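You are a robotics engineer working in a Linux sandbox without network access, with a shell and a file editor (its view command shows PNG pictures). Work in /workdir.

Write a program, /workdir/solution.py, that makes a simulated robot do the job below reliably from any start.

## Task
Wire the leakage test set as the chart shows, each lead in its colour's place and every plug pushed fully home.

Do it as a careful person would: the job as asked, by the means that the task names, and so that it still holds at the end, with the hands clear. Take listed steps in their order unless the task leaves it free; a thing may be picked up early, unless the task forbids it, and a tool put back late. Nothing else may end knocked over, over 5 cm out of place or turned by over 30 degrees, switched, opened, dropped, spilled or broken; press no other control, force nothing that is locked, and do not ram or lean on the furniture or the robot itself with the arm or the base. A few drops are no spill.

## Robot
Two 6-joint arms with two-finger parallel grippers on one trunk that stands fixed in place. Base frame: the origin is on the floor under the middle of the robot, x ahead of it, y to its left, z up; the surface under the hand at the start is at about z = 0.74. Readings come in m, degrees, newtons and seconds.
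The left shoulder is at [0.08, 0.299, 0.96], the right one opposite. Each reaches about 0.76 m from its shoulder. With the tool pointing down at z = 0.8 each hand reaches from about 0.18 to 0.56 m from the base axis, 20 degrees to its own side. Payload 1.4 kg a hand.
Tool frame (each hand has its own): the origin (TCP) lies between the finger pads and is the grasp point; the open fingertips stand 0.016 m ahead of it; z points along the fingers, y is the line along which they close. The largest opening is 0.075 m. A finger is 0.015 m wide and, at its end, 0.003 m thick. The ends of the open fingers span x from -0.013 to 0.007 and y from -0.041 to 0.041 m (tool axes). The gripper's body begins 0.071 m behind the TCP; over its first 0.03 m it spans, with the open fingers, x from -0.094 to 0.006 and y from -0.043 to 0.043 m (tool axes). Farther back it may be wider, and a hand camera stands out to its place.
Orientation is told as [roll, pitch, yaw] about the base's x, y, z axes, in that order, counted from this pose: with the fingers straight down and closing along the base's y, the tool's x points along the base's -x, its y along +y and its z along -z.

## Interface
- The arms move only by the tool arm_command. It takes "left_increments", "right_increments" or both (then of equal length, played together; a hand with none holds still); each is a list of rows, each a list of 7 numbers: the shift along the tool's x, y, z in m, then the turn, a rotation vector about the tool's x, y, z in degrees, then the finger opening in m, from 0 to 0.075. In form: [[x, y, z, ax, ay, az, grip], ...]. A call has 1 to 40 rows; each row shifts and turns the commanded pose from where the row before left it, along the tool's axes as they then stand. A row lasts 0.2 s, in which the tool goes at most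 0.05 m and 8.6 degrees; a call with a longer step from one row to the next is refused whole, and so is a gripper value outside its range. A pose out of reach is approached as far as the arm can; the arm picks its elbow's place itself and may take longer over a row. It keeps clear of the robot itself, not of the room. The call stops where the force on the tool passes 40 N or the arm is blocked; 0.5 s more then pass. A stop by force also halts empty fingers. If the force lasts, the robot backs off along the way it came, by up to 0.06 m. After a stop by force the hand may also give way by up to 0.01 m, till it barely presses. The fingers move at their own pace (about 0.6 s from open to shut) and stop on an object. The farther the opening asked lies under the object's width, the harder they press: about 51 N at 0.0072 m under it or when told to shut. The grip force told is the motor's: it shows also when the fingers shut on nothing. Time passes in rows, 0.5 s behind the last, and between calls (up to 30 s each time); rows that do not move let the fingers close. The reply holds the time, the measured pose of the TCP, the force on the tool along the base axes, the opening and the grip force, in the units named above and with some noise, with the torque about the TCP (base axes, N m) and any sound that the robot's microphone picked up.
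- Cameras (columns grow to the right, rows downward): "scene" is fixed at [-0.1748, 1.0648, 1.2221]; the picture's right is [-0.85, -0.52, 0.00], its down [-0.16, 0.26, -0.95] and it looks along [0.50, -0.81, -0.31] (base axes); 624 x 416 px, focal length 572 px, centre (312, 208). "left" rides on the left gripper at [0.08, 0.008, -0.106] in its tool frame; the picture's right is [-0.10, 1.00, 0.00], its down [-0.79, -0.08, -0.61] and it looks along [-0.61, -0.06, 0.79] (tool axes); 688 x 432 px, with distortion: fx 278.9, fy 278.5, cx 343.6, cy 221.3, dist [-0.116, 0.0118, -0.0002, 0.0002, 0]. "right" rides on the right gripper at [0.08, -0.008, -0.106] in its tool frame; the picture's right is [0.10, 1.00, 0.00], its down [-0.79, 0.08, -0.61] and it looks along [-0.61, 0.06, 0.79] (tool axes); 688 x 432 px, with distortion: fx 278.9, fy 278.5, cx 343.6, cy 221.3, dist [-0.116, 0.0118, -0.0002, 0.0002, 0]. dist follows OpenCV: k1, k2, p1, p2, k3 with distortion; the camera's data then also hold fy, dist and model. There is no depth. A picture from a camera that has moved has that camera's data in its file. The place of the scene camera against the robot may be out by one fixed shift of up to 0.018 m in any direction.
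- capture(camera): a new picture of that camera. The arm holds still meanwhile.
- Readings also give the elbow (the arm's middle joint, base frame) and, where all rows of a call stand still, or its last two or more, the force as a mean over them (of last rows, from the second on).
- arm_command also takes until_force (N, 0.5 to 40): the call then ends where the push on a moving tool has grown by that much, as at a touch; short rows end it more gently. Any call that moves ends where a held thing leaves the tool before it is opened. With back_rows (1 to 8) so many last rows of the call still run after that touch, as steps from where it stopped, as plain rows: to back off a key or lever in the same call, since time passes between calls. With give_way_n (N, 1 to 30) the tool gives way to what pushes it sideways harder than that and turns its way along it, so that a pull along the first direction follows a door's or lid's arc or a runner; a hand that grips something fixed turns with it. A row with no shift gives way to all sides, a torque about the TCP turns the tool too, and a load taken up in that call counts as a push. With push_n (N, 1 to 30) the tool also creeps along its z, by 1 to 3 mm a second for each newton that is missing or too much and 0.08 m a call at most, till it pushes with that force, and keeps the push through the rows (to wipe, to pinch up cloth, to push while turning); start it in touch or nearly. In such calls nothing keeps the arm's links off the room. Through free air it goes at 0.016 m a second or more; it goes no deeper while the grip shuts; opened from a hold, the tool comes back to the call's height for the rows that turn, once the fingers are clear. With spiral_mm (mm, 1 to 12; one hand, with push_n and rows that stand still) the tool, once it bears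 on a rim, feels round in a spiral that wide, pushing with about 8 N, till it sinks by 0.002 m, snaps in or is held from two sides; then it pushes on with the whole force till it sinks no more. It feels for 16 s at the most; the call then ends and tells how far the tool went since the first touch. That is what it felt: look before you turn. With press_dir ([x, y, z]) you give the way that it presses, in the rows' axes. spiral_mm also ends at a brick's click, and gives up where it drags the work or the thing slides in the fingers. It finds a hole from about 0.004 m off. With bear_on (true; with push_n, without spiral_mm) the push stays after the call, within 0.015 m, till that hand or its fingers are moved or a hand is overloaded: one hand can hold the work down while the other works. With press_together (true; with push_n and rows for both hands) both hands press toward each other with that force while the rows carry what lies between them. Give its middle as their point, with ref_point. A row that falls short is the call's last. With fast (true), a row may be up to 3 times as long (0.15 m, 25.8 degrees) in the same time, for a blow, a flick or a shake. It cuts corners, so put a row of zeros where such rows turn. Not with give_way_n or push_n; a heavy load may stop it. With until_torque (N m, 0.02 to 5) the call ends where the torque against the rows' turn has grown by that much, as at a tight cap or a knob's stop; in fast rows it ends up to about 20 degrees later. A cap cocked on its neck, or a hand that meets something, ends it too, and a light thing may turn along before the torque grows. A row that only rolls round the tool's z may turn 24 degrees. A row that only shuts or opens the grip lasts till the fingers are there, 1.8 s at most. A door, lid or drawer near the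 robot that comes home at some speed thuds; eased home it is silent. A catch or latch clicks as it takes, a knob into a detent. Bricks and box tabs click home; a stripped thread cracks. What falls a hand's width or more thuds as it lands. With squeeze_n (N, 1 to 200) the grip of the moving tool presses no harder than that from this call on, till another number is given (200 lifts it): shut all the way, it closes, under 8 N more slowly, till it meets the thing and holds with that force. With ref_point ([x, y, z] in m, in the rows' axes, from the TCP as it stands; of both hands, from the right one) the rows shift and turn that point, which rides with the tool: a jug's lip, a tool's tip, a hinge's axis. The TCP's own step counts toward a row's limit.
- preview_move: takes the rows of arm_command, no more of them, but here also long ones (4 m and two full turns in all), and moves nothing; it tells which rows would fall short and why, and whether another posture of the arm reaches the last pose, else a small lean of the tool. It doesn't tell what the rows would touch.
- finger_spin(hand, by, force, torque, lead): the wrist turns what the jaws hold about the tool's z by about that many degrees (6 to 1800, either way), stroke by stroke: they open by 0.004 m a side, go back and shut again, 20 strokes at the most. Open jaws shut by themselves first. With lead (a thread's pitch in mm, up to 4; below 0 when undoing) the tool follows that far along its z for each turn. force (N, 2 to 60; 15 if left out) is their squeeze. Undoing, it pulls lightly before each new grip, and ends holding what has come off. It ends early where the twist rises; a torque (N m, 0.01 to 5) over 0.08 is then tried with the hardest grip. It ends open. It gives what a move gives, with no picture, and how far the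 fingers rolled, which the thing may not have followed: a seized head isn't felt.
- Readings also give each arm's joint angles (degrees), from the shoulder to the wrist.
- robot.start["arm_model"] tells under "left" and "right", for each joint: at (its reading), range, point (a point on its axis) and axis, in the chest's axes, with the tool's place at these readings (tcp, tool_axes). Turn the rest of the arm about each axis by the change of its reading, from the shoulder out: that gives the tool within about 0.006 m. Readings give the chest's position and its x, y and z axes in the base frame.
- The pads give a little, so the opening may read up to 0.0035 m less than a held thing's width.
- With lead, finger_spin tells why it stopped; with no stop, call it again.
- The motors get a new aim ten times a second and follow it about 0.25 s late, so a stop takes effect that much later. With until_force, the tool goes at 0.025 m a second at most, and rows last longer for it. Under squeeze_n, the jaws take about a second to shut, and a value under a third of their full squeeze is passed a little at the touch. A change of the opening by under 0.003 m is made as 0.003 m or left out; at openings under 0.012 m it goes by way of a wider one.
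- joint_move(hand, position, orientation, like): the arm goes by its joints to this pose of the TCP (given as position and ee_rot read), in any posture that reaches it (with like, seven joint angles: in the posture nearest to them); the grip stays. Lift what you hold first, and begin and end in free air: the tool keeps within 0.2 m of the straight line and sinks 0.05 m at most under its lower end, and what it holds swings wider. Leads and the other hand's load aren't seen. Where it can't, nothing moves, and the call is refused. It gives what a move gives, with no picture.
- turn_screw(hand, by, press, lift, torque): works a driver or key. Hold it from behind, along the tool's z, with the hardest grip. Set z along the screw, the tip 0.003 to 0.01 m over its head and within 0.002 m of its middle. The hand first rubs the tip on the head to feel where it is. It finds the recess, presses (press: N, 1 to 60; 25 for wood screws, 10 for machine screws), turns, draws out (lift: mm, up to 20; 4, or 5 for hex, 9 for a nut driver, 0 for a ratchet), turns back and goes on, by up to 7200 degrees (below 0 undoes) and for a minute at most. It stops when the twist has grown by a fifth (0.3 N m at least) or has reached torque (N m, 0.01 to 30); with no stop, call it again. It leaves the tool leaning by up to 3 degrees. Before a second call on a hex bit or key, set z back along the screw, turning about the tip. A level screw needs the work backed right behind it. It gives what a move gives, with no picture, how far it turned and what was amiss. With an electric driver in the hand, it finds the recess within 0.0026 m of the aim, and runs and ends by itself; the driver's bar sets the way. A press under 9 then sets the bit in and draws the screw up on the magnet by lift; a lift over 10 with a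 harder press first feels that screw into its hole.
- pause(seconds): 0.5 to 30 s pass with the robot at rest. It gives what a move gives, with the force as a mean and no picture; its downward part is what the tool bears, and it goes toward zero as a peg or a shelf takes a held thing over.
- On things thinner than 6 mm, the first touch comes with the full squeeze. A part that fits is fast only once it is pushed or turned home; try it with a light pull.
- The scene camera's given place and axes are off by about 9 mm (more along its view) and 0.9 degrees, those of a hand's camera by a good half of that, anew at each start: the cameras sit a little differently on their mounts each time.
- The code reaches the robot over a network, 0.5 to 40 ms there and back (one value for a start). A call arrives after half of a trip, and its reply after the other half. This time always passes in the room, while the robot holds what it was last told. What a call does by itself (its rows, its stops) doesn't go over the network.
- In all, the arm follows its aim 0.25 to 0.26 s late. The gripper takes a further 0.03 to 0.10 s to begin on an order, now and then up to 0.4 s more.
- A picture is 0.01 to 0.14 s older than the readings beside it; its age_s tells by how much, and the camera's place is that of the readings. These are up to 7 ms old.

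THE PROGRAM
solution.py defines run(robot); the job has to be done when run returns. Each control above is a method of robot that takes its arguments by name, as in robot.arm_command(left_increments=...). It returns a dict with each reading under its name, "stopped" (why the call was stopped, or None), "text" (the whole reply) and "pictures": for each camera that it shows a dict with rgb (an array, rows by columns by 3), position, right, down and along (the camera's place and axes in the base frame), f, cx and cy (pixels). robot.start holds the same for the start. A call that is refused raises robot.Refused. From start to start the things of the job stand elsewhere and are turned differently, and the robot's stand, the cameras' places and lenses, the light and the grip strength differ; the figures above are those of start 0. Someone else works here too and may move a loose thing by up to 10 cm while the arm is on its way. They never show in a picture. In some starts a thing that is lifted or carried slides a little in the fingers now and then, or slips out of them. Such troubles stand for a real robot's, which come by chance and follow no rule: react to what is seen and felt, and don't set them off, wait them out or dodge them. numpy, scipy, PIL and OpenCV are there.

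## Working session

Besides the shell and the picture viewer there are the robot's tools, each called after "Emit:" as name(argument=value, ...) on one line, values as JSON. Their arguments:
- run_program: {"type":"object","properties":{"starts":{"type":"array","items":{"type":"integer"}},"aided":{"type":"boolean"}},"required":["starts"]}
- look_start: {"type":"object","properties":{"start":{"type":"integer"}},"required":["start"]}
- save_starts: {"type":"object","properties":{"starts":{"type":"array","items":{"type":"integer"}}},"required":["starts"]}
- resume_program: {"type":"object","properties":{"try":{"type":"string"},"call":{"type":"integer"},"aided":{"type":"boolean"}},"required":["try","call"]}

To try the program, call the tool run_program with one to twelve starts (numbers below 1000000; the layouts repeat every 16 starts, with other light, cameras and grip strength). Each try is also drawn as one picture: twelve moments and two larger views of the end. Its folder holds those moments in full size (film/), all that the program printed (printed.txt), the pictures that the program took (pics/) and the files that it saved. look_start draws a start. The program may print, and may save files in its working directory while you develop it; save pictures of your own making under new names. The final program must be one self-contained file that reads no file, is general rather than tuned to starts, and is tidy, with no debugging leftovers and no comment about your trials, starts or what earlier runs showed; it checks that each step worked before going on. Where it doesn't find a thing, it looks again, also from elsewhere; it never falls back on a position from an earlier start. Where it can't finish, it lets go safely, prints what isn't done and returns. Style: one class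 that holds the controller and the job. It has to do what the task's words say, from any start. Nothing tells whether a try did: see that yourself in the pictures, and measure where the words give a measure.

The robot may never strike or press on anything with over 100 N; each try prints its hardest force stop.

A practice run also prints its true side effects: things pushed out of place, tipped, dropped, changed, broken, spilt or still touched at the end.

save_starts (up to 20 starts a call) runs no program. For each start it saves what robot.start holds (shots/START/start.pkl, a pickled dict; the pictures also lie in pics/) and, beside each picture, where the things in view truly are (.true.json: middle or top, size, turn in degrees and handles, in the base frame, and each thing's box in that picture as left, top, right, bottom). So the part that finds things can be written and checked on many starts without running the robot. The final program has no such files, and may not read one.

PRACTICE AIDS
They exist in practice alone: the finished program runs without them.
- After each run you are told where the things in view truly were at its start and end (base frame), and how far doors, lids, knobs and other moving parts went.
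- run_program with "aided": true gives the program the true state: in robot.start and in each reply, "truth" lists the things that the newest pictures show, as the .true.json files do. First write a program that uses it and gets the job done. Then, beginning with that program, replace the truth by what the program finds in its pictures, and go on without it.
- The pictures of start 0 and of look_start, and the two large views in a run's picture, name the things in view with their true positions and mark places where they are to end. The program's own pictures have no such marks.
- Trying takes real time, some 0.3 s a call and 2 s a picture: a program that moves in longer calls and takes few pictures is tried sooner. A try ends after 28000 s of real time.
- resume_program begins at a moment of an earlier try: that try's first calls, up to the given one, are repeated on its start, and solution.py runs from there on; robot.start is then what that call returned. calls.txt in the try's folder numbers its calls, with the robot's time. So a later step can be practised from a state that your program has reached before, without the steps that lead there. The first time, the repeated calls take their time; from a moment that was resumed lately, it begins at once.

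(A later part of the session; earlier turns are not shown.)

Emit:
run_program(starts=[1,17,7,23,8,24,5,21], aided=true)

```text
start 1: the program ran to its end; ended at 1393 s after 847 calls; force stops 0; side effects: none; picture: runs/015_start1/film.png
truly, at the start (base frame, m): blue test lead middle [0.349, 0.356, 0.743]; blue banana plug middle [0.469, 0.356, 0.747], turned -102.0 degrees; blue banana plug middle [0.46, 0.311, 0.747], turned -102.0 degrees; black test lead middle [0.353, 0.21, 0.743]; black banana plug middle [0.466, 0.249, 0.747], turned -82.0 degrees; black banana plug middle [0.473, 0.204, 0.747], turned -82.0 degrees; green test lead middle [0.375, 0.12, 0.743]; green banana plug middle [0.491, 0.15, 0.747], turned -86.0 degrees; green banana plug middle [0.494, 0.104, 0.747], turned -86.0 degrees; red test lead middle [0.297, 0.001, 0.745]; red banana plug middle [0.398, 0.066, 0.747], turned -66.0 degrees; red banana plug middle [0.416, 0.022, 0.747], turned -72.0 degrees; yellow test lead middle [0.332, 0.001, 0.743]; yellow banana plug middle [0.444, -0.042, 0.747], turned -122.0 degrees; yellow banana plug middle [0.42, -0.081, 0.747], turned -121.0 degrees; dial panel middle [0.38, -0.388, 0.768], turned -90.0 degrees
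truly, at the end (base frame, m): blue test lead middle [0.464, 0.057, 0.781]; blue banana plug middle [0.532, 0.098, 0.78], turned -90.0 degrees; blue banana plug middle [0.532, -0.078, 0.78], turned -64.0 degrees; black test lead middle [0.354, 0.219, 0.744]; black banana plug middle [0.467, 0.249, 0.747], turned -82.0 degrees; black banana plug middle [0.465, 0.233, 0.773], turned -72.0 degrees; green test lead middle [0.417, 0.035, 0.759]; green banana plug middle [0.532, 0.058, 0.78], turned -90.0 degrees; green banana plug middle [0.532, 0.002, 0.78], turned -90.0 degrees; red test lead middle [0.45, 0.216, 0.769]; red banana plug middle [0.532, 0.293, 0.78], turned -89.0 degrees; red banana plug middle [0.531, 0.233, 0.78], turned -90.0 degrees; yellow test lead middle [0.432, 0.064, 0.769]; yellow banana plug middle [0.531, 0.193, 0.78], turned -90.0 degrees; yellow banana plug middle [0.531, -0.038, 0.78], turned -90.0 degrees; dial panel middle [0.38, -0.388, 0.768], turned -90.0 degrees
                                                                                                                                                                                                                                                                                                                                                                                                                                                                                                                                                                                                                                                                                                                                                                                                                                                                                                                                                                                                                                                                                                                                                                                                                                                                                                                                                                                                                                          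                                                                                                                                                                                                                                                                                                                                                                                                                                                                                                                                                                                                                                                                                                                                                                                                                                                                                                                                                                                                                                                                                                                                              faulty None

start 17: the program ran to its end; ended at 867 s after 552 calls; force stops 0; side effects: none; picture: runs/015_start17/film.png
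truly, at the start (base frame, m): blue test lead middle [0.349, 0.356, 0.743]; blue banana plug middle [0.469, 0.356, 0.747], turned -102.0 degrees; blue banana plug middle [0.46, 0.311, 0.747], turned -102.0 degrees; black test lead middle [0.353, 0.21, 0.743]; black banana plug middle [0.466, 0.249, 0.747], turned -82.0 degrees; black banana plug middle [0.473, 0.204, 0.747], turned -82.0 degrees; green test lead middle [0.375, 0.12, 0.743]; green banana plug middle [0.491, 0.15, 0.747], turned -86.0 degrees; green banana plug middle [0.494, 0.104, 0.747], turned -86.0 degrees; red test lead middle [0.297, 0.001, 0.745]; red banana plug middle [0.398, 0.066, 0.747], turned -66.0 degrees; red banana plug middle [0.416, 0.022, 0.747], turned -72.0 degrees; yellow test lead middle [0.332, 0.001, 0.743]; yellow banana plug middle [0.444, -0.042, 0.747], turned -122.0 degrees; yellow banana plug middle [0.42, -0.081, 0.747], turned -121.0 degrees; dial panel middle [0.38, -0.388, 0.768], turned -90.0 degrees
truly, at the end (base frame, m): blue test lead middle [0.438, 0.005, 0.776]; blue banana plug middle [0.532, -0.078, 0.78], turned -90.0 degrees; blue banana plug middle [0.532, 0.098, 0.78], turned -90.0 degrees; black test lead middle [0.424, 0.234, 0.76]; black banana plug middle [0.532, 0.333, 0.78], turned -90.0 degrees; black banana plug middle [0.532, 0.138, 0.78], turned -90.0 degrees; green test lead middle [0.418, 0.034, 0.757]; green banana plug middle [0.532, 0.058, 0.78], turned -90.0 degrees; green banana plug middle [0.532, 0.002, 0.78], turned -90.0 degrees; red test lead middle [0.418, 0.259, 0.757]; red banana plug middle [0.532, 0.293, 0.78], turned -90.0 degrees; red banana plug middle [0.532, 0.233, 0.78], turned -90.0 degrees; yellow test lead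 middle [0.43, 0.078, 0.76]; yellow banana plug middle [0.532, 0.193, 0.78], turned -90.0 degrees; yellow banana plug middle [0.532, -0.038, 0.78], turned -90.0 degrees; dial panel middle [0.38, -0.388, 0.768], turned -90.0 degrees
                                                                                                                                                                                                                                                                                                                                                                                                                                                                                                                                                                                                                                                                                                                                                                                                                                                                                                                                                                                                                                                                                                                                                                                                                                                                                                                                                                                                                                                                                                                                                                                                                                                                                                                                                                                                                                                                                                                                                                                                                                                                                                                                                                                                                                                        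                                                                                                                                                                                                                                                                                                                                  faulty []

start 7: the program ran to its end; ended at 966 s after 603 calls; force stops 0; side effects: none; picture: runs/015_start7/film.png
truly, at the start (base frame, m): blue test lead middle [0.238, 0.28, 0.744]; blue banana plug middle [0.339, 0.351, 0.747], turned -68.0 degrees; blue banana plug middle [0.35, 0.308, 0.747], turned -62.0 degrees; black test lead middle [0.242, 0.255, 0.746]; black banana plug middle [0.364, 0.254, 0.747], turned -101.0 degrees; black banana plug middle [0.352, 0.21, 0.747], turned -101.0 degrees; green test lead middle [0.26, 0.119, 0.744]; green banana plug middle [0.376, 0.151, 0.747], turned -86.0 degrees; green banana plug middle [0.379, 0.105, 0.747], turned -86.0 degrees; red test lead middle [0.267, 0.06, 0.743]; red banana plug middle [0.387, 0.063, 0.747], turned -100.0 degrees; red banana plug middle [0.379, 0.017, 0.747], turned -100.0 degrees; yellow test lead middle [0.305, -0.07, 0.743]; yellow banana plug middle [0.422, -0.043, 0.747], turned -88.0 degrees; yellow banana plug middle [0.423, -0.089, 0.747], turned -88.0 degrees; green pointer knob middle [0.31, -0.16, 0.749], turned -75.0 degrees
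truly, at the end (base frame, m): blue test lead middle [0.434, 0.064, 0.792]; blue banana plug middle [0.482, 0.098, 0.78], turned -90.0 degrees; blue banana plug middle [0.482, -0.078, 0.78], turned 90.0 degrees; black test lead middle [0.421, 0.209, 0.797]; black banana plug middle [0.482, 0.333, 0.78], turned -86.0 degrees; black banana plug middle [0.482, 0.138, 0.78], turned 65.0 degrees; green test lead middle [0.367, 0.026, 0.758]; green banana plug middle [0.482, 0.058, 0.78], turned -90.0 degrees; green banana plug middle [0.482, 0.002, 0.78], turned -90.0 degrees; red test lead middle [0.366, 0.26, 0.76]; red banana plug middle [0.482, 0.293, 0.78], turned -90.0 degrees; red banana plug middle [0.482, 0.233, 0.78], turned -90.0 degrees; yellow test lead middle [0.379, 0.079, 0.763]; yellow banana plug middle [0.482, 0.193, 0.78], turned -90.0 degrees; yellow banana plug middle [0.482, -0.038, 0.78], turned -90.0 degrees; dial panel middle [0.33, -0.388, 0.768], turned -90.0 degrees
                                                                                                                                                                                                                                                                                                                                                                                                                                                                                                                                                                                                                                                                                                                                                                                                                                                                                                                                                                                                                                                                                                                                                                                                                                                                                                                                                                                                                                               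                                                                                                                                                                                                                                                                                                                                                                                                                                                                                                                                                                                                                                                                                                                                                                                                                                                                                                                                                                                                                                                                                                                                           faulty []

start 23: the program ran to its end; ended at 897 s after 567 calls; force stops 0; side effects: none; picture: runs/015_start23/film.png
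truly, at the start (base frame, m): blue test lead middle [0.237, 0.28, 0.744]; blue banana plug middle [0.339, 0.351, 0.747], turned -68.0 degrees; blue banana plug middle [0.35, 0.308, 0.747], turned -62.0 degrees; black test lead middle [0.242, 0.255, 0.746]; black banana plug middle [0.364, 0.254, 0.747], turned -101.0 degrees; black banana plug middle [0.352, 0.21, 0.747], turned -101.0 degrees; green test lead middle [0.26, 0.119, 0.744]; green banana plug middle [0.376, 0.151, 0.747], turned -86.0 degrees; green banana plug middle [0.379, 0.105, 0.747], turned -86.0 degrees; red test lead middle [0.267, 0.061, 0.743]; red banana plug middle [0.387, 0.063, 0.747], turned -100.0 degrees; red banana plug middle [0.379, 0.018, 0.747], turned -100.0 degrees; yellow test lead middle [0.305, -0.07, 0.743]; yellow banana plug middle [0.422, -0.043, 0.747], turned -88.0 degrees; yellow banana plug middle [0.423, -0.089, 0.747], turned -88.0 degrees; green pointer knob middle [0.31, -0.16, 0.749], turned -75.0 degrees
truly, at the end (base frame, m): blue test lead middle [0.412, 0.054, 0.785]; blue banana plug middle [0.482, 0.098, 0.78], turned -90.0 degrees; blue banana plug middle [0.482, -0.077, 0.78], turned 87.0 degrees; black test lead middle [0.401, 0.177, 0.782]; black banana plug middle [0.455, 0.307, 0.748], turned -86.0 degrees; black banana plug middle [0.482, 0.138, 0.78], turned 90.0 degrees; green test lead middle [0.367, 0.026, 0.759]; green banana plug middle [0.482, 0.058, 0.78], turned -90.0 degrees; green banana plug middle [0.482, 0.002, 0.78], turned -90.0 degrees; red test lead middle [0.37, 0.256, 0.755]; red banana plug middle [0.482, 0.293, 0.78], turned -90.0 degrees; red banana plug middle [0.482, 0.233, 0.78], turned -90.0 degrees; yellow test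 lead middle [0.38, 0.072, 0.768]; yellow banana plug middle [0.482, 0.193, 0.78], turned -90.0 degrees; yellow banana plug middle [0.482, -0.038, 0.78], turned -90.0 degrees; dial panel middle [0.33, -0.388, 0.768], turned -90.0 degrees
                                                                                                                                                                                                                                                                                                                                                                                                                                                                                                                                                                                                                                                                                                                                                                                                                                                                                                                                                                                                                                                                                                                                                                                                                                                                                                                                                                                                                                                                                                                                                                                                                                                                                                                                                                                                                                                                                                                                                                                                                                                                                                                                                                                                                                                  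                                                                                                                                                                                                                                                                                                                                       faulty [0]

start 8: the program ran to its end; ended at 966 s after 645 calls; force stops 0; side effects: none; picture: runs/015_start8/film.png
truly, at the start (base frame, m): blue test lead middle [0.313, 0.184, 0.743]; blue banana plug middle [0.406, 0.26, 0.747], turned -61.0 degrees; blue banana plug middle [0.427, 0.219, 0.747], turned -61.0 degrees; black test lead middle [0.287, 0.108, 0.744]; black banana plug middle [0.395, 0.155, 0.747], turned -79.0 degrees; black banana plug middle [0.409, 0.109, 0.747], turned -80.0 degrees; green test lead middle [0.379, 0.052, 0.743]; green banana plug middle [0.496, 0.081, 0.747], turned -87.0 degrees; green banana plug middle [0.498, 0.035, 0.747], turned -87.0 degrees; red test lead middle [0.362, -0.078, 0.743]; red banana plug middle [0.469, -0.023, 0.747], turned -74.0 degrees; red banana plug middle [0.482, -0.068, 0.747], turned -74.0 degrees; yellow test lead middle [0.376, -0.171, 0.743]; yellow banana plug middle [0.482, -0.116, 0.747], turned -74.0 degrees; yellow banana plug middle [0.495, -0.16, 0.747], turned -74.0 degrees; dial panel middle [0.38, -0.488, 0.768], turned -90.0 degrees
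truly, at the end (base frame, m): blue test lead middle [0.449, -0.091, 0.786]; blue banana plug middle [0.532, -0.002, 0.78], turned -90.0 degrees; blue banana plug middle [0.532, -0.178, 0.78], turned -4.0 degrees; black test lead middle [0.423, 0.135, 0.764]; black banana plug middle [0.532, 0.233, 0.78], turned -90.0 degrees; black banana plug middle [0.532, 0.038, 0.78], turned -90.0 degrees; green test lead middle [0.418, -0.066, 0.757]; green banana plug middle [0.532, -0.042, 0.78], turned -90.0 degrees; green banana plug middle [0.532, -0.098, 0.78], turned -90.0 degrees; red test lead middle [0.417, 0.167, 0.759]; red banana plug middle [0.532, 0.193, 0.78], turned -90.0 degrees; red banana plug middle [0.532, 0.133, 0.78], turned -90.0 degrees; yellow test lead middle [0.429, -0.021, 0.762]; yellow banana plug middle [0.532, 0.093, 0.78], turned -90.0 degrees; yellow banana plug middle [0.532, -0.138, 0.78], turned -90.0 degrees; dial panel middle [0.38, -0.488, 0.768], turned -90.0 degrees
                                                                                                                                                                                                                                                                                                                                                                                                                                                                                                                                                                                                                                                                                                                                                                                                                                                                                                                                                                                                                                                                                                                                                                                                                                                                                                                                                                                                                                      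                                                                                                                                                                                                                                                                                                                                                                                                                                                                                                                                                                                                                                                                                                                                                                                                                                                                                                                                                                                                                                                                                                                                                    faulty []

start 24: the program ran to its end; ended at 0 s after 1 calls; force stops 0; side effects: none; picture: runs/015_start24/film.png
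truly, at the start (base frame, m): blue test lead middle [0.313, 0.184, 0.743]; blue banana plug middle [0.406, 0.26, 0.747], turned -62.0 degrees; blue banana plug middle [0.427, 0.219, 0.747], turned -62.0 degrees; black test lead middle [0.287, 0.108, 0.744]; black banana plug middle [0.395, 0.155, 0.747], turned -79.0 degrees; black banana plug middle [0.409, 0.109, 0.747], turned -80.0 degrees; green test lead middle [0.379, 0.052, 0.743]; green banana plug middle [0.496, 0.081, 0.747], turned -87.0 degrees; green banana plug middle [0.498, 0.035, 0.747], turned -87.0 degrees; red test lead middle [0.362, -0.078, 0.743]; red banana plug middle [0.469, -0.024, 0.747], turned -74.0 degrees; red banana plug middle [0.482, -0.068, 0.747], turned -74.0 degrees; yellow test lead middle [0.376, -0.171, 0.743]; yellow banana plug middle [0.482, -0.116, 0.747], turned -74.0 degrees; yellow banana plug middle [0.495, -0.16, 0.747], turned -74.0 degrees; dial panel middle [0.38, -0.488, 0.768], turned -90.0 degrees
truly, at the end (base frame, m): blue test lead middle [0.313, 0.184, 0.743]; blue banana plug middle [0.406, 0.26, 0.747], turned -62.0 degrees; blue banana plug middle [0.427, 0.219, 0.747], turned -62.0 degrees; black test lead middle [0.287, 0.108, 0.744]; black banana plug middle [0.395, 0.155, 0.747], turned -79.0 degrees; black banana plug middle [0.409, 0.109, 0.747], turned -80.0 degrees; green test lead middle [0.379, 0.052, 0.743]; green banana plug middle [0.496, 0.081, 0.747], turned -87.0 degrees; green banana plug middle [0.498, 0.035, 0.747], turned -87.0 degrees; red test lead middle [0.362, -0.078, 0.743]; red banana plug middle [0.469, -0.024, 0.747], turned -74.0 degrees; red banana plug middle [0.482, -0.068, 0.747], turned -74.0 degrees; yellow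 test lead middle [0.376, -0.171, 0.743]; yellow banana plug middle [0.482, -0.116, 0.747], turned -74.0 degrees; yellow banana plug middle [0.495, -0.16, 0.747], turned -74.0 degrees; dial panel middle [0.38, -0.488, 0.768], turned -90.0 degrees
                                                                                                                                                                                                                                                                                                                                                                                                                                                                                                                                                                                                                                                                                                                                                                                                                                                                                                                                                                                                                                                                                                                                                                                                                                                                                                                                                                                                                                                                                                                                                                                                                                                                                                                                                                                                                                                                                                                                                                                                                                                                                                                                                                                                                                         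                                                                                                                                                                                                                                                                                                                                               faulty None

start 5: the program ran to its end; ended at 0 s after 1 calls; force stops 0; side effects: none; picture: runs/015_start5/film.png
truly, at the start (base frame, m): blue test lead middle [0.271, 0.394, 0.742]; blue banana plug middle [0.388, 0.364, 0.747], turned -115.0 degrees; blue banana plug middle [0.368, 0.323, 0.747], turned -115.0 degrees; black test lead middle [0.329, 0.316, 0.748]; black banana plug middle [0.437, 0.266, 0.747], turned -123.0 degrees; black banana plug middle [0.412, 0.227, 0.747], turned -123.0 degrees; green test lead middle [0.262, 0.169, 0.743]; green banana plug middle [0.382, 0.157, 0.747], turned -107.0 degrees; green banana plug middle [0.368, 0.113, 0.747], turned -107.0 degrees; red test lead middle [0.308, 0.063, 0.743]; red banana plug middle [0.426, 0.041, 0.747], turned -111.0 degrees; red banana plug middle [0.409, -0.001, 0.747], turned -111.0 degrees; yellow test lead middle [0.291, -0.095, 0.743]; yellow banana plug middle [0.408, -0.07, 0.747], turned -89.0 degrees; yellow banana plug middle [0.409, -0.116, 0.747], turned -89.0 degrees; dial panel middle [0.33, -0.388, 0.768], turned -90.0 degrees
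truly, at the end (base frame, m): blue test lead middle [0.271, 0.394, 0.742]; blue banana plug middle [0.388, 0.364, 0.747], turned -115.0 degrees; blue banana plug middle [0.368, 0.323, 0.747], turned -115.0 degrees; black test lead middle [0.329, 0.316, 0.748]; black banana plug middle [0.437, 0.266, 0.747], turned -123.0 degrees; black banana plug middle [0.412, 0.227, 0.747], turned -123.0 degrees; green test lead middle [0.262, 0.169, 0.743]; green banana plug middle [0.382, 0.157, 0.747], turned -107.0 degrees; green banana plug middle [0.368, 0.113, 0.747], turned -107.0 degrees; red test lead middle [0.308, 0.063, 0.743]; red banana plug middle [0.426, 0.041, 0.747], turned -111.0 degrees; red banana plug middle [0.409, -0.001, 0.747], turned -111.0 degrees; yellow test lead middle [0.291, -0.095, 0.743]; yellow banana plug middle [0.408, -0.07, 0.747], turned -89.0 degrees; yellow banana plug middle [0.409, -0.116, 0.747], turned -89.0 degrees; dial panel middle [0.33, -0.388, 0.768], turned -90.0 degrees
                                                                                                                                                                                                                                                                                                                                                                                                                                                                                                                                                                                                                                                                                                                                                                                                                                                                                                                                                                                                                                                                                                                                                                                                                                                                                                                                                                                                                        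                                                                                                                                                                                                                                                                                                                                                                                                                                                                                                                                                                                                                                                                                                                                                                                                                                                                                                                                                                                                                                                                                                                                                                faulty None

start 21: the program ran to its end; ended at 1103 s after 705 calls; force stops 2, the hardest at 56 N; side effects: none; picture: runs/015_start21/film.png
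truly, at the start (base frame, m): blue test lead middle [0.271, 0.394, 0.742]; blue banana plug middle [0.388, 0.364, 0.747], turned -115.0 degrees; blue banana plug middle [0.368, 0.323, 0.747], turned -115.0 degrees; black test lead middle [0.33, 0.315, 0.748]; black banana plug middle [0.437, 0.265, 0.747], turned -123.0 degrees; black banana plug middle [0.412, 0.227, 0.747], turned -123.0 degrees; green test lead middle [0.262, 0.169, 0.743]; green banana plug middle [0.382, 0.156, 0.747], turned -107.0 degrees; green banana plug middle [0.368, 0.112, 0.747], turned -107.0 degrees; red test lead middle [0.308, 0.063, 0.743]; red banana plug middle [0.426, 0.041, 0.747], turned -111.0 degrees; red banana plug middle [0.409, -0.002, 0.747], turned -111.0 degrees; yellow test lead middle [0.291, -0.095, 0.743]; yellow banana plug middle [0.408, -0.07, 0.747], turned -89.0 degrees; yellow banana plug middle [0.409, -0.116, 0.747], turned -89.0 degrees; green pointer knob middle [0.31, -0.16, 0.749], turned -75.0 degrees
truly, at the end (base frame, m): blue test lead middle [0.388, 0.012, 0.771]; blue banana plug middle [0.482, -0.078, 0.78], turned -90.0 degrees; blue banana plug middle [0.482, 0.098, 0.78], turned -90.0 degrees; black test lead middle [0.375, 0.237, 0.764]; black banana plug middle [0.482, 0.333, 0.78], turned -90.0 degrees; black banana plug middle [0.482, 0.138, 0.78], turned -90.0 degrees; green test lead middle [0.367, 0.025, 0.759]; green banana plug middle [0.482, 0.058, 0.78], turned -90.0 degrees; green banana plug middle [0.482, 0.002, 0.78], turned -90.0 degrees; red test lead middle [0.386, 0.233, 0.777]; red banana plug middle [0.482, 0.293, 0.78], turned 91.0 degrees; red banana plug middle [0.482, 0.233, 0.78], turned -90.0 degrees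; yellow test lead middle [0.421, 0.085, 0.767]; yellow banana plug middle [0.482, 0.193, 0.78], turned -90.0 degrees; yellow banana plug middle [0.482, -0.038, 0.78], turned -90.0 degrees; dial panel middle [0.33, -0.388, 0.768], turned -90.0 degrees
                                                                                                                                                                                                                                                                                                                                                                                                                                                                                                                                                                                                                                                                                                                                                                                                                                                                                                                                                                                                                                                                                                                                                                                                                                                                                                                                                                                                                                                                                                                                                                                                                                                                                                                                                                                                                                                                                                                                                                                                                                                                                                                                                                                                                                    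                                                                                                                                                                                                                                                                                                                                                      faulty []
```

```bash
cd /workdir; python3 sm.py 015 | grep -v "^\['black"
```

```text
== 015_start1
red 1 l t0/28 n54 p24 h24 q1.00 |-1 0 1 F18/9 d17.1
red 2 l t0/28 n94 p33 h-69 q1.00 |1 1 1 F18/8 d17.9
green 7 l t0/28 n130 p42 h3 q1.00 |1 1 -0 F12/5 d2.8 NOSNAP |-2 1 1 F18/8 d17.4
green 6 l t0/28 n194 p55 h43 q1.00 |0 1 0 F16/7 d18.7
yellow 3 l t0/28 n235 p64 h-32 q0.92 |-1 1 1 F18/8 d17.5
yellow 8 l t0/28 n270 p73 h-67 q1.00 ERR[1.8, -2.4, 0.5] |4 0 -1 F18/12 d22.1
blue 5 l t0/28 n316 p82 h-12 q1.00 |1 1 -1 F16/7 d18.9
blue 9 l t0/28 VIA n356 p93 h17 q0.35 STOP363(nged by as much as was asked) GAP0
blue 9 l t0/28 VIA n379 p100 h22 q1.00 397 {'heard': 'thud'} FALSE:blue p104 q0.84
blue 9 r t0/28 n405 p106 h-44 q0.42 tilt109 HID0.26 STOP430(the arm was blocked)
blue 9 r t0/28 n439 p114 h-34 q0.45 |1 -0 -0 F18/10 d19.5
black 4 l t0/28 n481 p124 h8 q0.61 HID0.62 STOP498(nged by as much as was asked) STOP499(nged by as much as was asked)
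black 0 l t-15/28 n543 p146 h84 q0.00 ERR[-239.1, 28.3, 0.1]
black 0 l t0/28 n585 p166 h6 q0.00 ERR[-3.9, 0.6, 0.1]
black 4 l t0/28 n627 p186 h-92 q0.00 ERR[-241.3, -19.7, -26.1] tilt109
black 4 l t0/28 n669 p206 h10 q0.24 ERR[0.6, -0.8, -5.4] tilt109
black 4 l t0/28 n711 p226 h13 q0.00 ERR[27.8, -16.0, 0.2] OUT2:0.60/0.3 OUT3:0.79/1.7 OUT3:0.64/0.7 OUT8:0.97/1.4
black 0 l t0/28 n763 p251 h14 q0.00 ERR[20.0, 17.8, -0.0]
black 0 l t-15/28 n805 p271 h91 q0.00 ERR[-243.3, 52.3, 0.1]
black 0 l t0/28 n847 p291 h20 q0.04 ERR[13.7, -4.2, 13.4]
Traceback (most recent call last):
File "solution.py", line 8, in run
f=w.wire(); w.park(w.working)
File "<string>", line 1303, in wire
File "/workdir/devlib.py", line 41, in advance
if s.count>getattr(s,'limit',20): raise RuntimeError('limit')
^^^^^^^^^^^^^^^^^^^^^^^^^^^
RuntimeError: limit
real 2311 282 232
faulty None
== 015_start17
red 1 l t0/28 n54 p24 h24 q1.00 |0 1 0 F16/7 d17.1
red 2 l t0/28 n90 p33 h-68 q1.00 |4 1 -1 F19/13 d20.6
green 7 l t0/28 n136 p43 h3 q1.00 |0 1 -0 F18/8 d19.4
green 6 l t0/28 n177 p52 h44 q1.00 |0 1 -0 F18/8 d19.3
yellow 3 l t0/28 n219 p62 h-32 q0.80 |-0 1 1 F18/10 d18.8
yellow 8 l t0/28 n259 p71 h-66 q1.00 ERR[2.7, -2.4, 0.2] |4 1 -1 F19/14 d22.9
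blue 5 l t0/28 n310 p81 h-12 q0.98 |-1 1 -0 F18/9 d16.8
blue 9 l t0/28 VIA n351 p92 h47 q0.98 tilt83
blue 9 r t0/28 n374 p98 h-55 q1.00 tilt80 |0 -0 -0 F18/8 d17.6
black 4 l t0/28 n415 p108 h8 q0.74 |0 1 -0 F18/8 d18.3
black 0 l t0/28 n466 p125 h41 q0.71 |1 1 -1 F12/5 d2.5 NOSNAP STOP521( (hand on something outside)) |-1 1 1 F21/17 d6.2 NOSNAP OUT0:0.87/3.5 | F12/5 d17.5 OUT4:0.53/-1.4
real 1514 68 244
faulty []
== 015_start21
red 2 l t0/28 n56 p25 h-21 q1.00 |0 1 -0 F18/8 d17.2
red 1 l t0/28 n92 p35 h-34 q1.00 |2 1 -0 F16/7 d18.4
green 7 l t0/28 n126 p44 h-17 q1.00 |0 1 -0 F18/10 d20.1
green 6 r t0/28 n168 p53 h61 q1.00 |-0 -0 -1 F16/7 d19.3
yellow 8 r t0/28 n203 p62 h1 q1.00 |0 0 0 F12/5 d3.0 NOSNAP |-3 0 1 F16/7 d16.8
yellow 3 l t0/28 n271 p77 h-25 q0.91 |6 1 -4 F21/21 d23.8
blue 5 l t0/28 n323 p87 h-26 q0.90 |0 1 1 F12/5 d4.9 NOSNAP |-4 1 1 F12/5 d-0.1 NOSNAP |-4 1 2 F12/5 d0.5 NOSNAP |-4 1 2 F12/5 d-3.4 NOSNAP
blue 5 l t0/28 n399 p104 h1 q0.70 tilt87 STOP427(the arm was blocked) |8 1 -6 F19/13 d-5.4 NOSNAP OUT5:0.09/9.4 OUT5:0.00/12.0 OUT5:0.12/15.0 OUT5:0.13/8.6
blue 5 l t15/28 n446 p116 h-28 q0.97 tilt82 STOP460(ool passed its limit at 40 N) |-3 1 1 F16/7 d16.3
blue 9 l t0/28 n488 p125 h68 q1.00 ERR[-2.5, 2.6, -1.5] tilt86 |-1 1 1 F12/5 d0.5 NOSNAP |-2 1 1 F16/7 d17.7
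black 0 l t0/28 n542 p137 h-19 q0.48 |1 2 -0 F18/10 d17.6
black 4 l t0/28 n586 p147 h-34 q0.55 STOP592(nged by as much as was asked) HID0.53 STOP597(ool passed its limit at 56 N)
black 4 l t0/28 n612 p155 h-26 q0.47 STOP617(nged by as much as was asked) GAP0
black 4 l t0/28 n645 p168 h-31 q0.48 HID0.44
black 4 l t0/28 n667 p174 h-38 q0.80 |-0 0 0 F18/8 d17.6 OUT4:0.63/-0.3
real 2089 81 204
faulty []
== 015_start23
red 1 l t0/28 n54 p24 h-10 q1.00 |1 1 1 F12/5 d3.7 NOSNAP STOP93( (hand on something outside)) |-2 1 2 F18/12 d8.1 NOSNAP OUT1:0.97/2.7 | F12/5 d17.4
red 2 l t0/28 n120 p37 h-65 q1.00 |-0 0 -0 F18/10 d18.1
green 7 l t0/28 n157 p46 h-2 q1.00 |0 0 -0 F18/10 d20.1
green 6 r t0/28 n194 p55 h64 q1.00 |1 -0 -0 F16/7 d20.6
yellow 3 l t0/28 n231 p64 h2 q1.00 |-0 1 0 F18/10 d18.9
yellow 8 r t0/28 n268 p73 h-49 q1.00 |2 0 -0 F12/5 d3.2 NOSNAP |-1 -0 -0 F18/8 d16.7
blue 5 l t0/28 n327 p87 h23 q1.00 |2 0 -0 F18/10 d19.9
blue 9 l t0/28 n369 p98 h80 q0.97 |2 0 -1 F18/10 d22.4
black 4 l t-30/28 n418 p111 h96 q0.52 |2 0 -1 F18/10 d21.6
black 0 l t-15/28 n456 p120 h81 q0.63 |4 1 -7 F21/21 d23.7 NOSNAP OUT0:0.30/-0.8 OUT0:0.37/-1.3 OUT0:0.31/-0.6 OUT0:0.30/-0.7
Put off: a black plug lies out of reach OUT4:0.60/-0.8
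Put off: a black plug lies out of reach OUT4:0.59/0.0
Put off: a black plug lies out of reach OUT4:0.65/-0.8
real 1750 84 200
faulty [0]
== 015_start24
Traceback (most recent call last):
File "solution.py", line 7, in run
w.prepare(); print(w.chart,r.n)
~~~~~~~~~^^
File "<string>", line 1285, in prepare
File "<string>", line 819, in use
File "<string>", line 773, in park
File "/workdir/devlib.py", line 33, in play
st=B.play(s,hand,rows,**o); import sys as _s
File "<string>", line 743, in play
File "/workdir/devlib.py", line 11, in f
o=getattr(s.r,name)(**kw); s.n+=1
~~~~~~~~~~~~^^
Refused: 0.0751 is not a number from 0 to 0.075
real 0 0 91
faulty None
== 015_start5
Traceback (most recent call last):
File "solution.py", line 7, in run
w.prepare(); print(w.chart,r.n)
~~~~~~~~~^^
File "<string>", line 1285, in prepare
File "<string>", line 819, in use
File "<string>", line 773, in park
File "/workdir/devlib.py", line 33, in play
st=B.play(s,hand,rows,**o); import sys as _s
File "<string>", line 743, in play
File "/workdir/devlib.py", line 11, in f
o=getattr(s.r,name)(**kw); s.n+=1
~~~~~~~~~~~~^^
Refused: 0.0751 is not a number from 0 to 0.075
real 0 0 91
faulty None
== 015_start7
red 1 l t0/28 n56 p25 h-10 q1.00 |1 1 -0 F18/10 d19.2
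red 2 l t0/28 n93 p34 h-70 q1.00 |0 1 -0 F18/8 d17.7
green 7 l t0/28 n131 p43 h-1 q1.00 |2 0 -0 F18/10 d21.2
green 6 r t0/28 n168 p52 h64 q1.00 |0 0 -1 F18/9 d19.3
yellow 3 l t0/28 n213 p62 h2 q1.00 |-0 1 1 F12/5 d0.5 NOSNAP |-1 1 1 F16/7 d17.2
yellow 8 r t0/28 n268 p75 h-49 q1.00 tilt87 |4 -0 -0 F18/10 d22.4
blue 5 l t0/28 n305 p84 h22 q1.00 |1 1 -1 F18/10 d19.7
blue 9 l t0/28 n344 p93 h71 q0.98 STOP349(nged by as much as was asked) GAP0
blue 9 l t0/28 n361 p98 h71 q0.98 STOP366(nged by as much as was asked) GAP0
blue 9 l t0/28 n378 p103 h76 q0.89 STOP384(nged by as much as was asked) GAP0
blue 9 l t0/28 n396 p108 h73 q0.91 ERR[1.4, 3.3, -2.0] STOP401(nged by as much as was asked) GAP0
blue 9 l t0/28 n413 p113 h75 q0.90 ERR[-0.2, 3.5, -3.2] STOP419(nged by as much as was asked) GAP0
black 4 l t0/28 n431 p118 h28 q0.76 |0 1 1 F18/8 d18.1
black 0 l t0/28 n471 p127 h50 q0.65 |1 1 -0 F16/7 d18.6 OUT4:0.55/-0.2
blue 9 l t180/28 VIA n520 p142 h140 q0.76 ERR[-3.4, 0.4, 7.6] tilt55 544 {'heard': 'thud'}
blue 9 l t30/28 n557 p150 h-135 q0.04 ERR[-32.7, 3.9, -13.0] tilt106
blue 9 l t0/28 n565 p154 h-2 q0.40 tilt106 |-0 1 2 F16/7 d20.8 OUT4:0.62/-0.6
real 1800 75 245
faulty []
== 015_start8
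red 1 l t0/28 n58 p25 h16 q1.00 |1 1 0 F16/7 d18.4
red 2 l t0/28 n94 p34 h-61 q1.00 |0 1 0 F18/9 d17.9
green 7 r t0/28 n131 p43 h3 q1.00 |1 -0 -0 F16/7 d19.4
green 6 l t0/28 n171 p53 h55 q1.00 |0 1 -1 F16/7 d19.4
yellow 3 l t-30/28 n210 p62 h17 q1.00 |1 1 0 F18/8 d18.7
yellow 8 r t15/28 n255 p71 h-43 q0.86 tilt80 |-1 0 1 F18/10 d18.7
blue 5 l t0/28 n291 p80 h28 q1.00 |2 0 0 F16/7 d20.8
blue 9 l t0/28 VIA n343 p92 h35 q0.94 HID0.38
blue 9 l t0/28 VIA n372 p100 h49 q1.00
blue 9 r t0/28 n398 p106 h-16 q0.94 ERR[2.8, 1.3, 1.1] GAP0
blue 9 r t0/28 n431 p111 h-19 q0.50 GAP0
blue 9 r t0/28 n474 p116 h-19 q0.70 ERR[2.7, 1.4, -0.0] GAP0
black 4 l t0/28 n518 p121 h10 q0.80 |1 0 -1 F18/10 d19.9
black 0 l t0/28 n557 p130 h71 q0.65 |2 1 -1 F18/9 d18.4 OUT4:0.57/-0.1
blue 9 r t0/28 n605 p143 h-20 q0.61 |1 0 -1 F18/8 d18.7 OUT4:0.70/-1.1
real 1642 70 240
faulty []
```

```bash
cd /workdir; ls; wc -l src/*.py; cat solution.py; cat devlib.py
```

```text
__pycache__
a1.py
a2.py
a3.py
a4.py
a5.py
a6.py
a7.py
an.py
ba.pkl
dev.py
devlib.py
ed.py
ev.pkl
ev.py
full.py
init.pkl
k1.py
k2.py
lg.sh
mont.py
off.py
pics
pred.pkl
pred0.pkl
pv.py
runs
shots
sm.py
solution.py
src
src_014
start0
t1.py
t2.py
t3.py
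t4.py
t5.py
t6.py
t7.py
v
  158 src/0_head.py
   98 src/1_arm.py
  267 src/2_see.py
  203 src/3_plug.py
   86 src/4_move.py
  497 src/5_job.py
 1309 total
import sys,traceback,time; sys.path.insert(0,'/workdir')
from devlib import *
exec(source())
def run(robot):
    t0=time.time(); r=Spy(robot); w=dev_class(globals())(r); f=None
    try:
        w.prepare(); print(w.chart,r.n)
        f=w.wire(); w.park(w.working)
    except Exception: traceback.print_exc(file=sys.stdout)
    w.dump(); import resource; print('real',round(time.time()-t0),round(time.process_time()),resource.getrusage(0).ru_maxrss>>10); print(' '*3000,'faulty',f)
import pickle,time,numpy as np,cv2,os
np.set_printoptions(suppress=True,precision=4,linewidth=170)
def source(parts=None):
    import glob
    return ''.join(open(f).read() for f in sorted(glob.glob('/workdir/src/*.py')) if parts is None or f.split('/')[-1][0] in parts)
class Spy:
    """logs calls of the robot"""
    def __init__(s,r): s.r=r; s.start=r.start; s.Refused=r.Refused; s.n=0; s.truth=r.start.get('truth'); s.log=[]; s.last=r.start
    def __getattr__(s,name):
        def f(**kw):
            o=getattr(s.r,name)(**kw); s.n+=1
            if o.get('truth'): s.truth=o['truth']
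            if 'clock' in o: s.last=o
            if o.get('stopped'): print('   [stop]',s.n,o['stopped'].split('(the readings')[0].split('; the comm')[0])
            ex={k:v for k,v in o.items() if not k.startswith(('left','right','chest')) and k not in('text','pictures','truth','clock','stopped','taken')}
            ex={k:v for k,v in ex.items() if not k.startswith('stop')}
            if ex: print('   [extra]',s.n,ex)
            return o
        return f
def mm(v): return (np.asarray(v)*1e3).round(1)
def revive(cls,robot,path):
    r=Spy(robot); w=cls.__new__(cls); w.__dict__.update(pickle.load(open(path,'rb'))); w.robot=r; w.reading=r.pause(seconds=.5); return r,w
def dev_class(G):
    """subclass that logs views and compares with the truth"""
    B=G['LeakageSetWiring']; apply=G['apply']; heading=G['heading']
    class Dev(B):
        views=[]; cross=int(os.getcwd().split('start')[-1] or 0)//16%2==1 if 'start' in os.getcwd() else False
        def snap(s,hand):
            v=B.snap(s,hand); Dev.views.append(dict(hand=hand,pose=v.pose,gap=v.gap,n=s.robot.n,plugged=dict(s.plugged),truth=s.robot.truth,tips=s.fingertips[hand],lens={k:x for k,x in v.lens.items() if k!='rgb'})); return v
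        def look(s,hand):
            v=B.look(s,hand); Dev.views[-1]['pose']=v.pose; return v
        def play(s,hand,rows,**o):
            st=B.play(s,hand,rows,**o); import sys as _s
            f=_s._getframe(1); names=[]
            while f and f.f_code.co_name not in('run',): names.append(f.f_code.co_name); f=f.f_back
            h=s.where(hand)
            print(s.robot.n,'%.1f'%s.reading['clock'],hand[0],'<'.join(names[:4]),len(rows),mm(h[:3,3]),np.round(s.reading[hand+'_ft_force']).astype(int),'g%.1f'%(1e3*s.reading[hand+'_finger_gap']),'STOP' if st else '',file=open('trace.txt','a'))
            return st
        def advance(s,c):
            s.save('state%d.pkl'%s.robot.n); s.dump(); s.count=getattr(s,'count',0)+1
            if s.count>getattr(s,'limit',20): raise RuntimeError('limit')
            return B.advance(s,c)
        def origin(s):
            return np.array([min((.49,.54),key=lambda x:abs(x-s.errors[0])),min((-.022,.028,.078,.128),key=lambda y:abs(y-s.errors[1])),.74])
        def note(s,tag,colour,p,val):
            t=''
            T=[t for t in (s.robot.truth or []) if t['name']==colour+' banana plug']
            if T:
                c=apply(p,[.0085,0,0]); k=min(T,key=lambda t:np.linalg.norm(t['centre']-s.origin()-c))
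                t=' err %s %.0f tilt %s'%(mm(c-(k['centre']-s.origin())),(np.degrees(heading(p))-k['yaw']+45)%90-45,k['tilt'])
            print(' %s %s n%d p%d %s h%.0f p%.1f q%.3f gap%.1f%s'%(tag,colour,s.robot.n,len(Dev.views)-1,mm(p[:3,3]),np.degrees(heading(p)),np.degrees(np.arcsin(p[2,0])),val,1e3*s.reading[s.working+'_finger_gap'],t))
        def save(s,name='state.pkl'):
            pickle.dump({k:v for k,v in s.__dict__.items() if k not in('robot','reading')},open(name,'wb'))
        def dump(s):
            s.save('end.pkl')
            pickle.dump(Dev.views,open('views.pkl','wb'))
    return Dev
```

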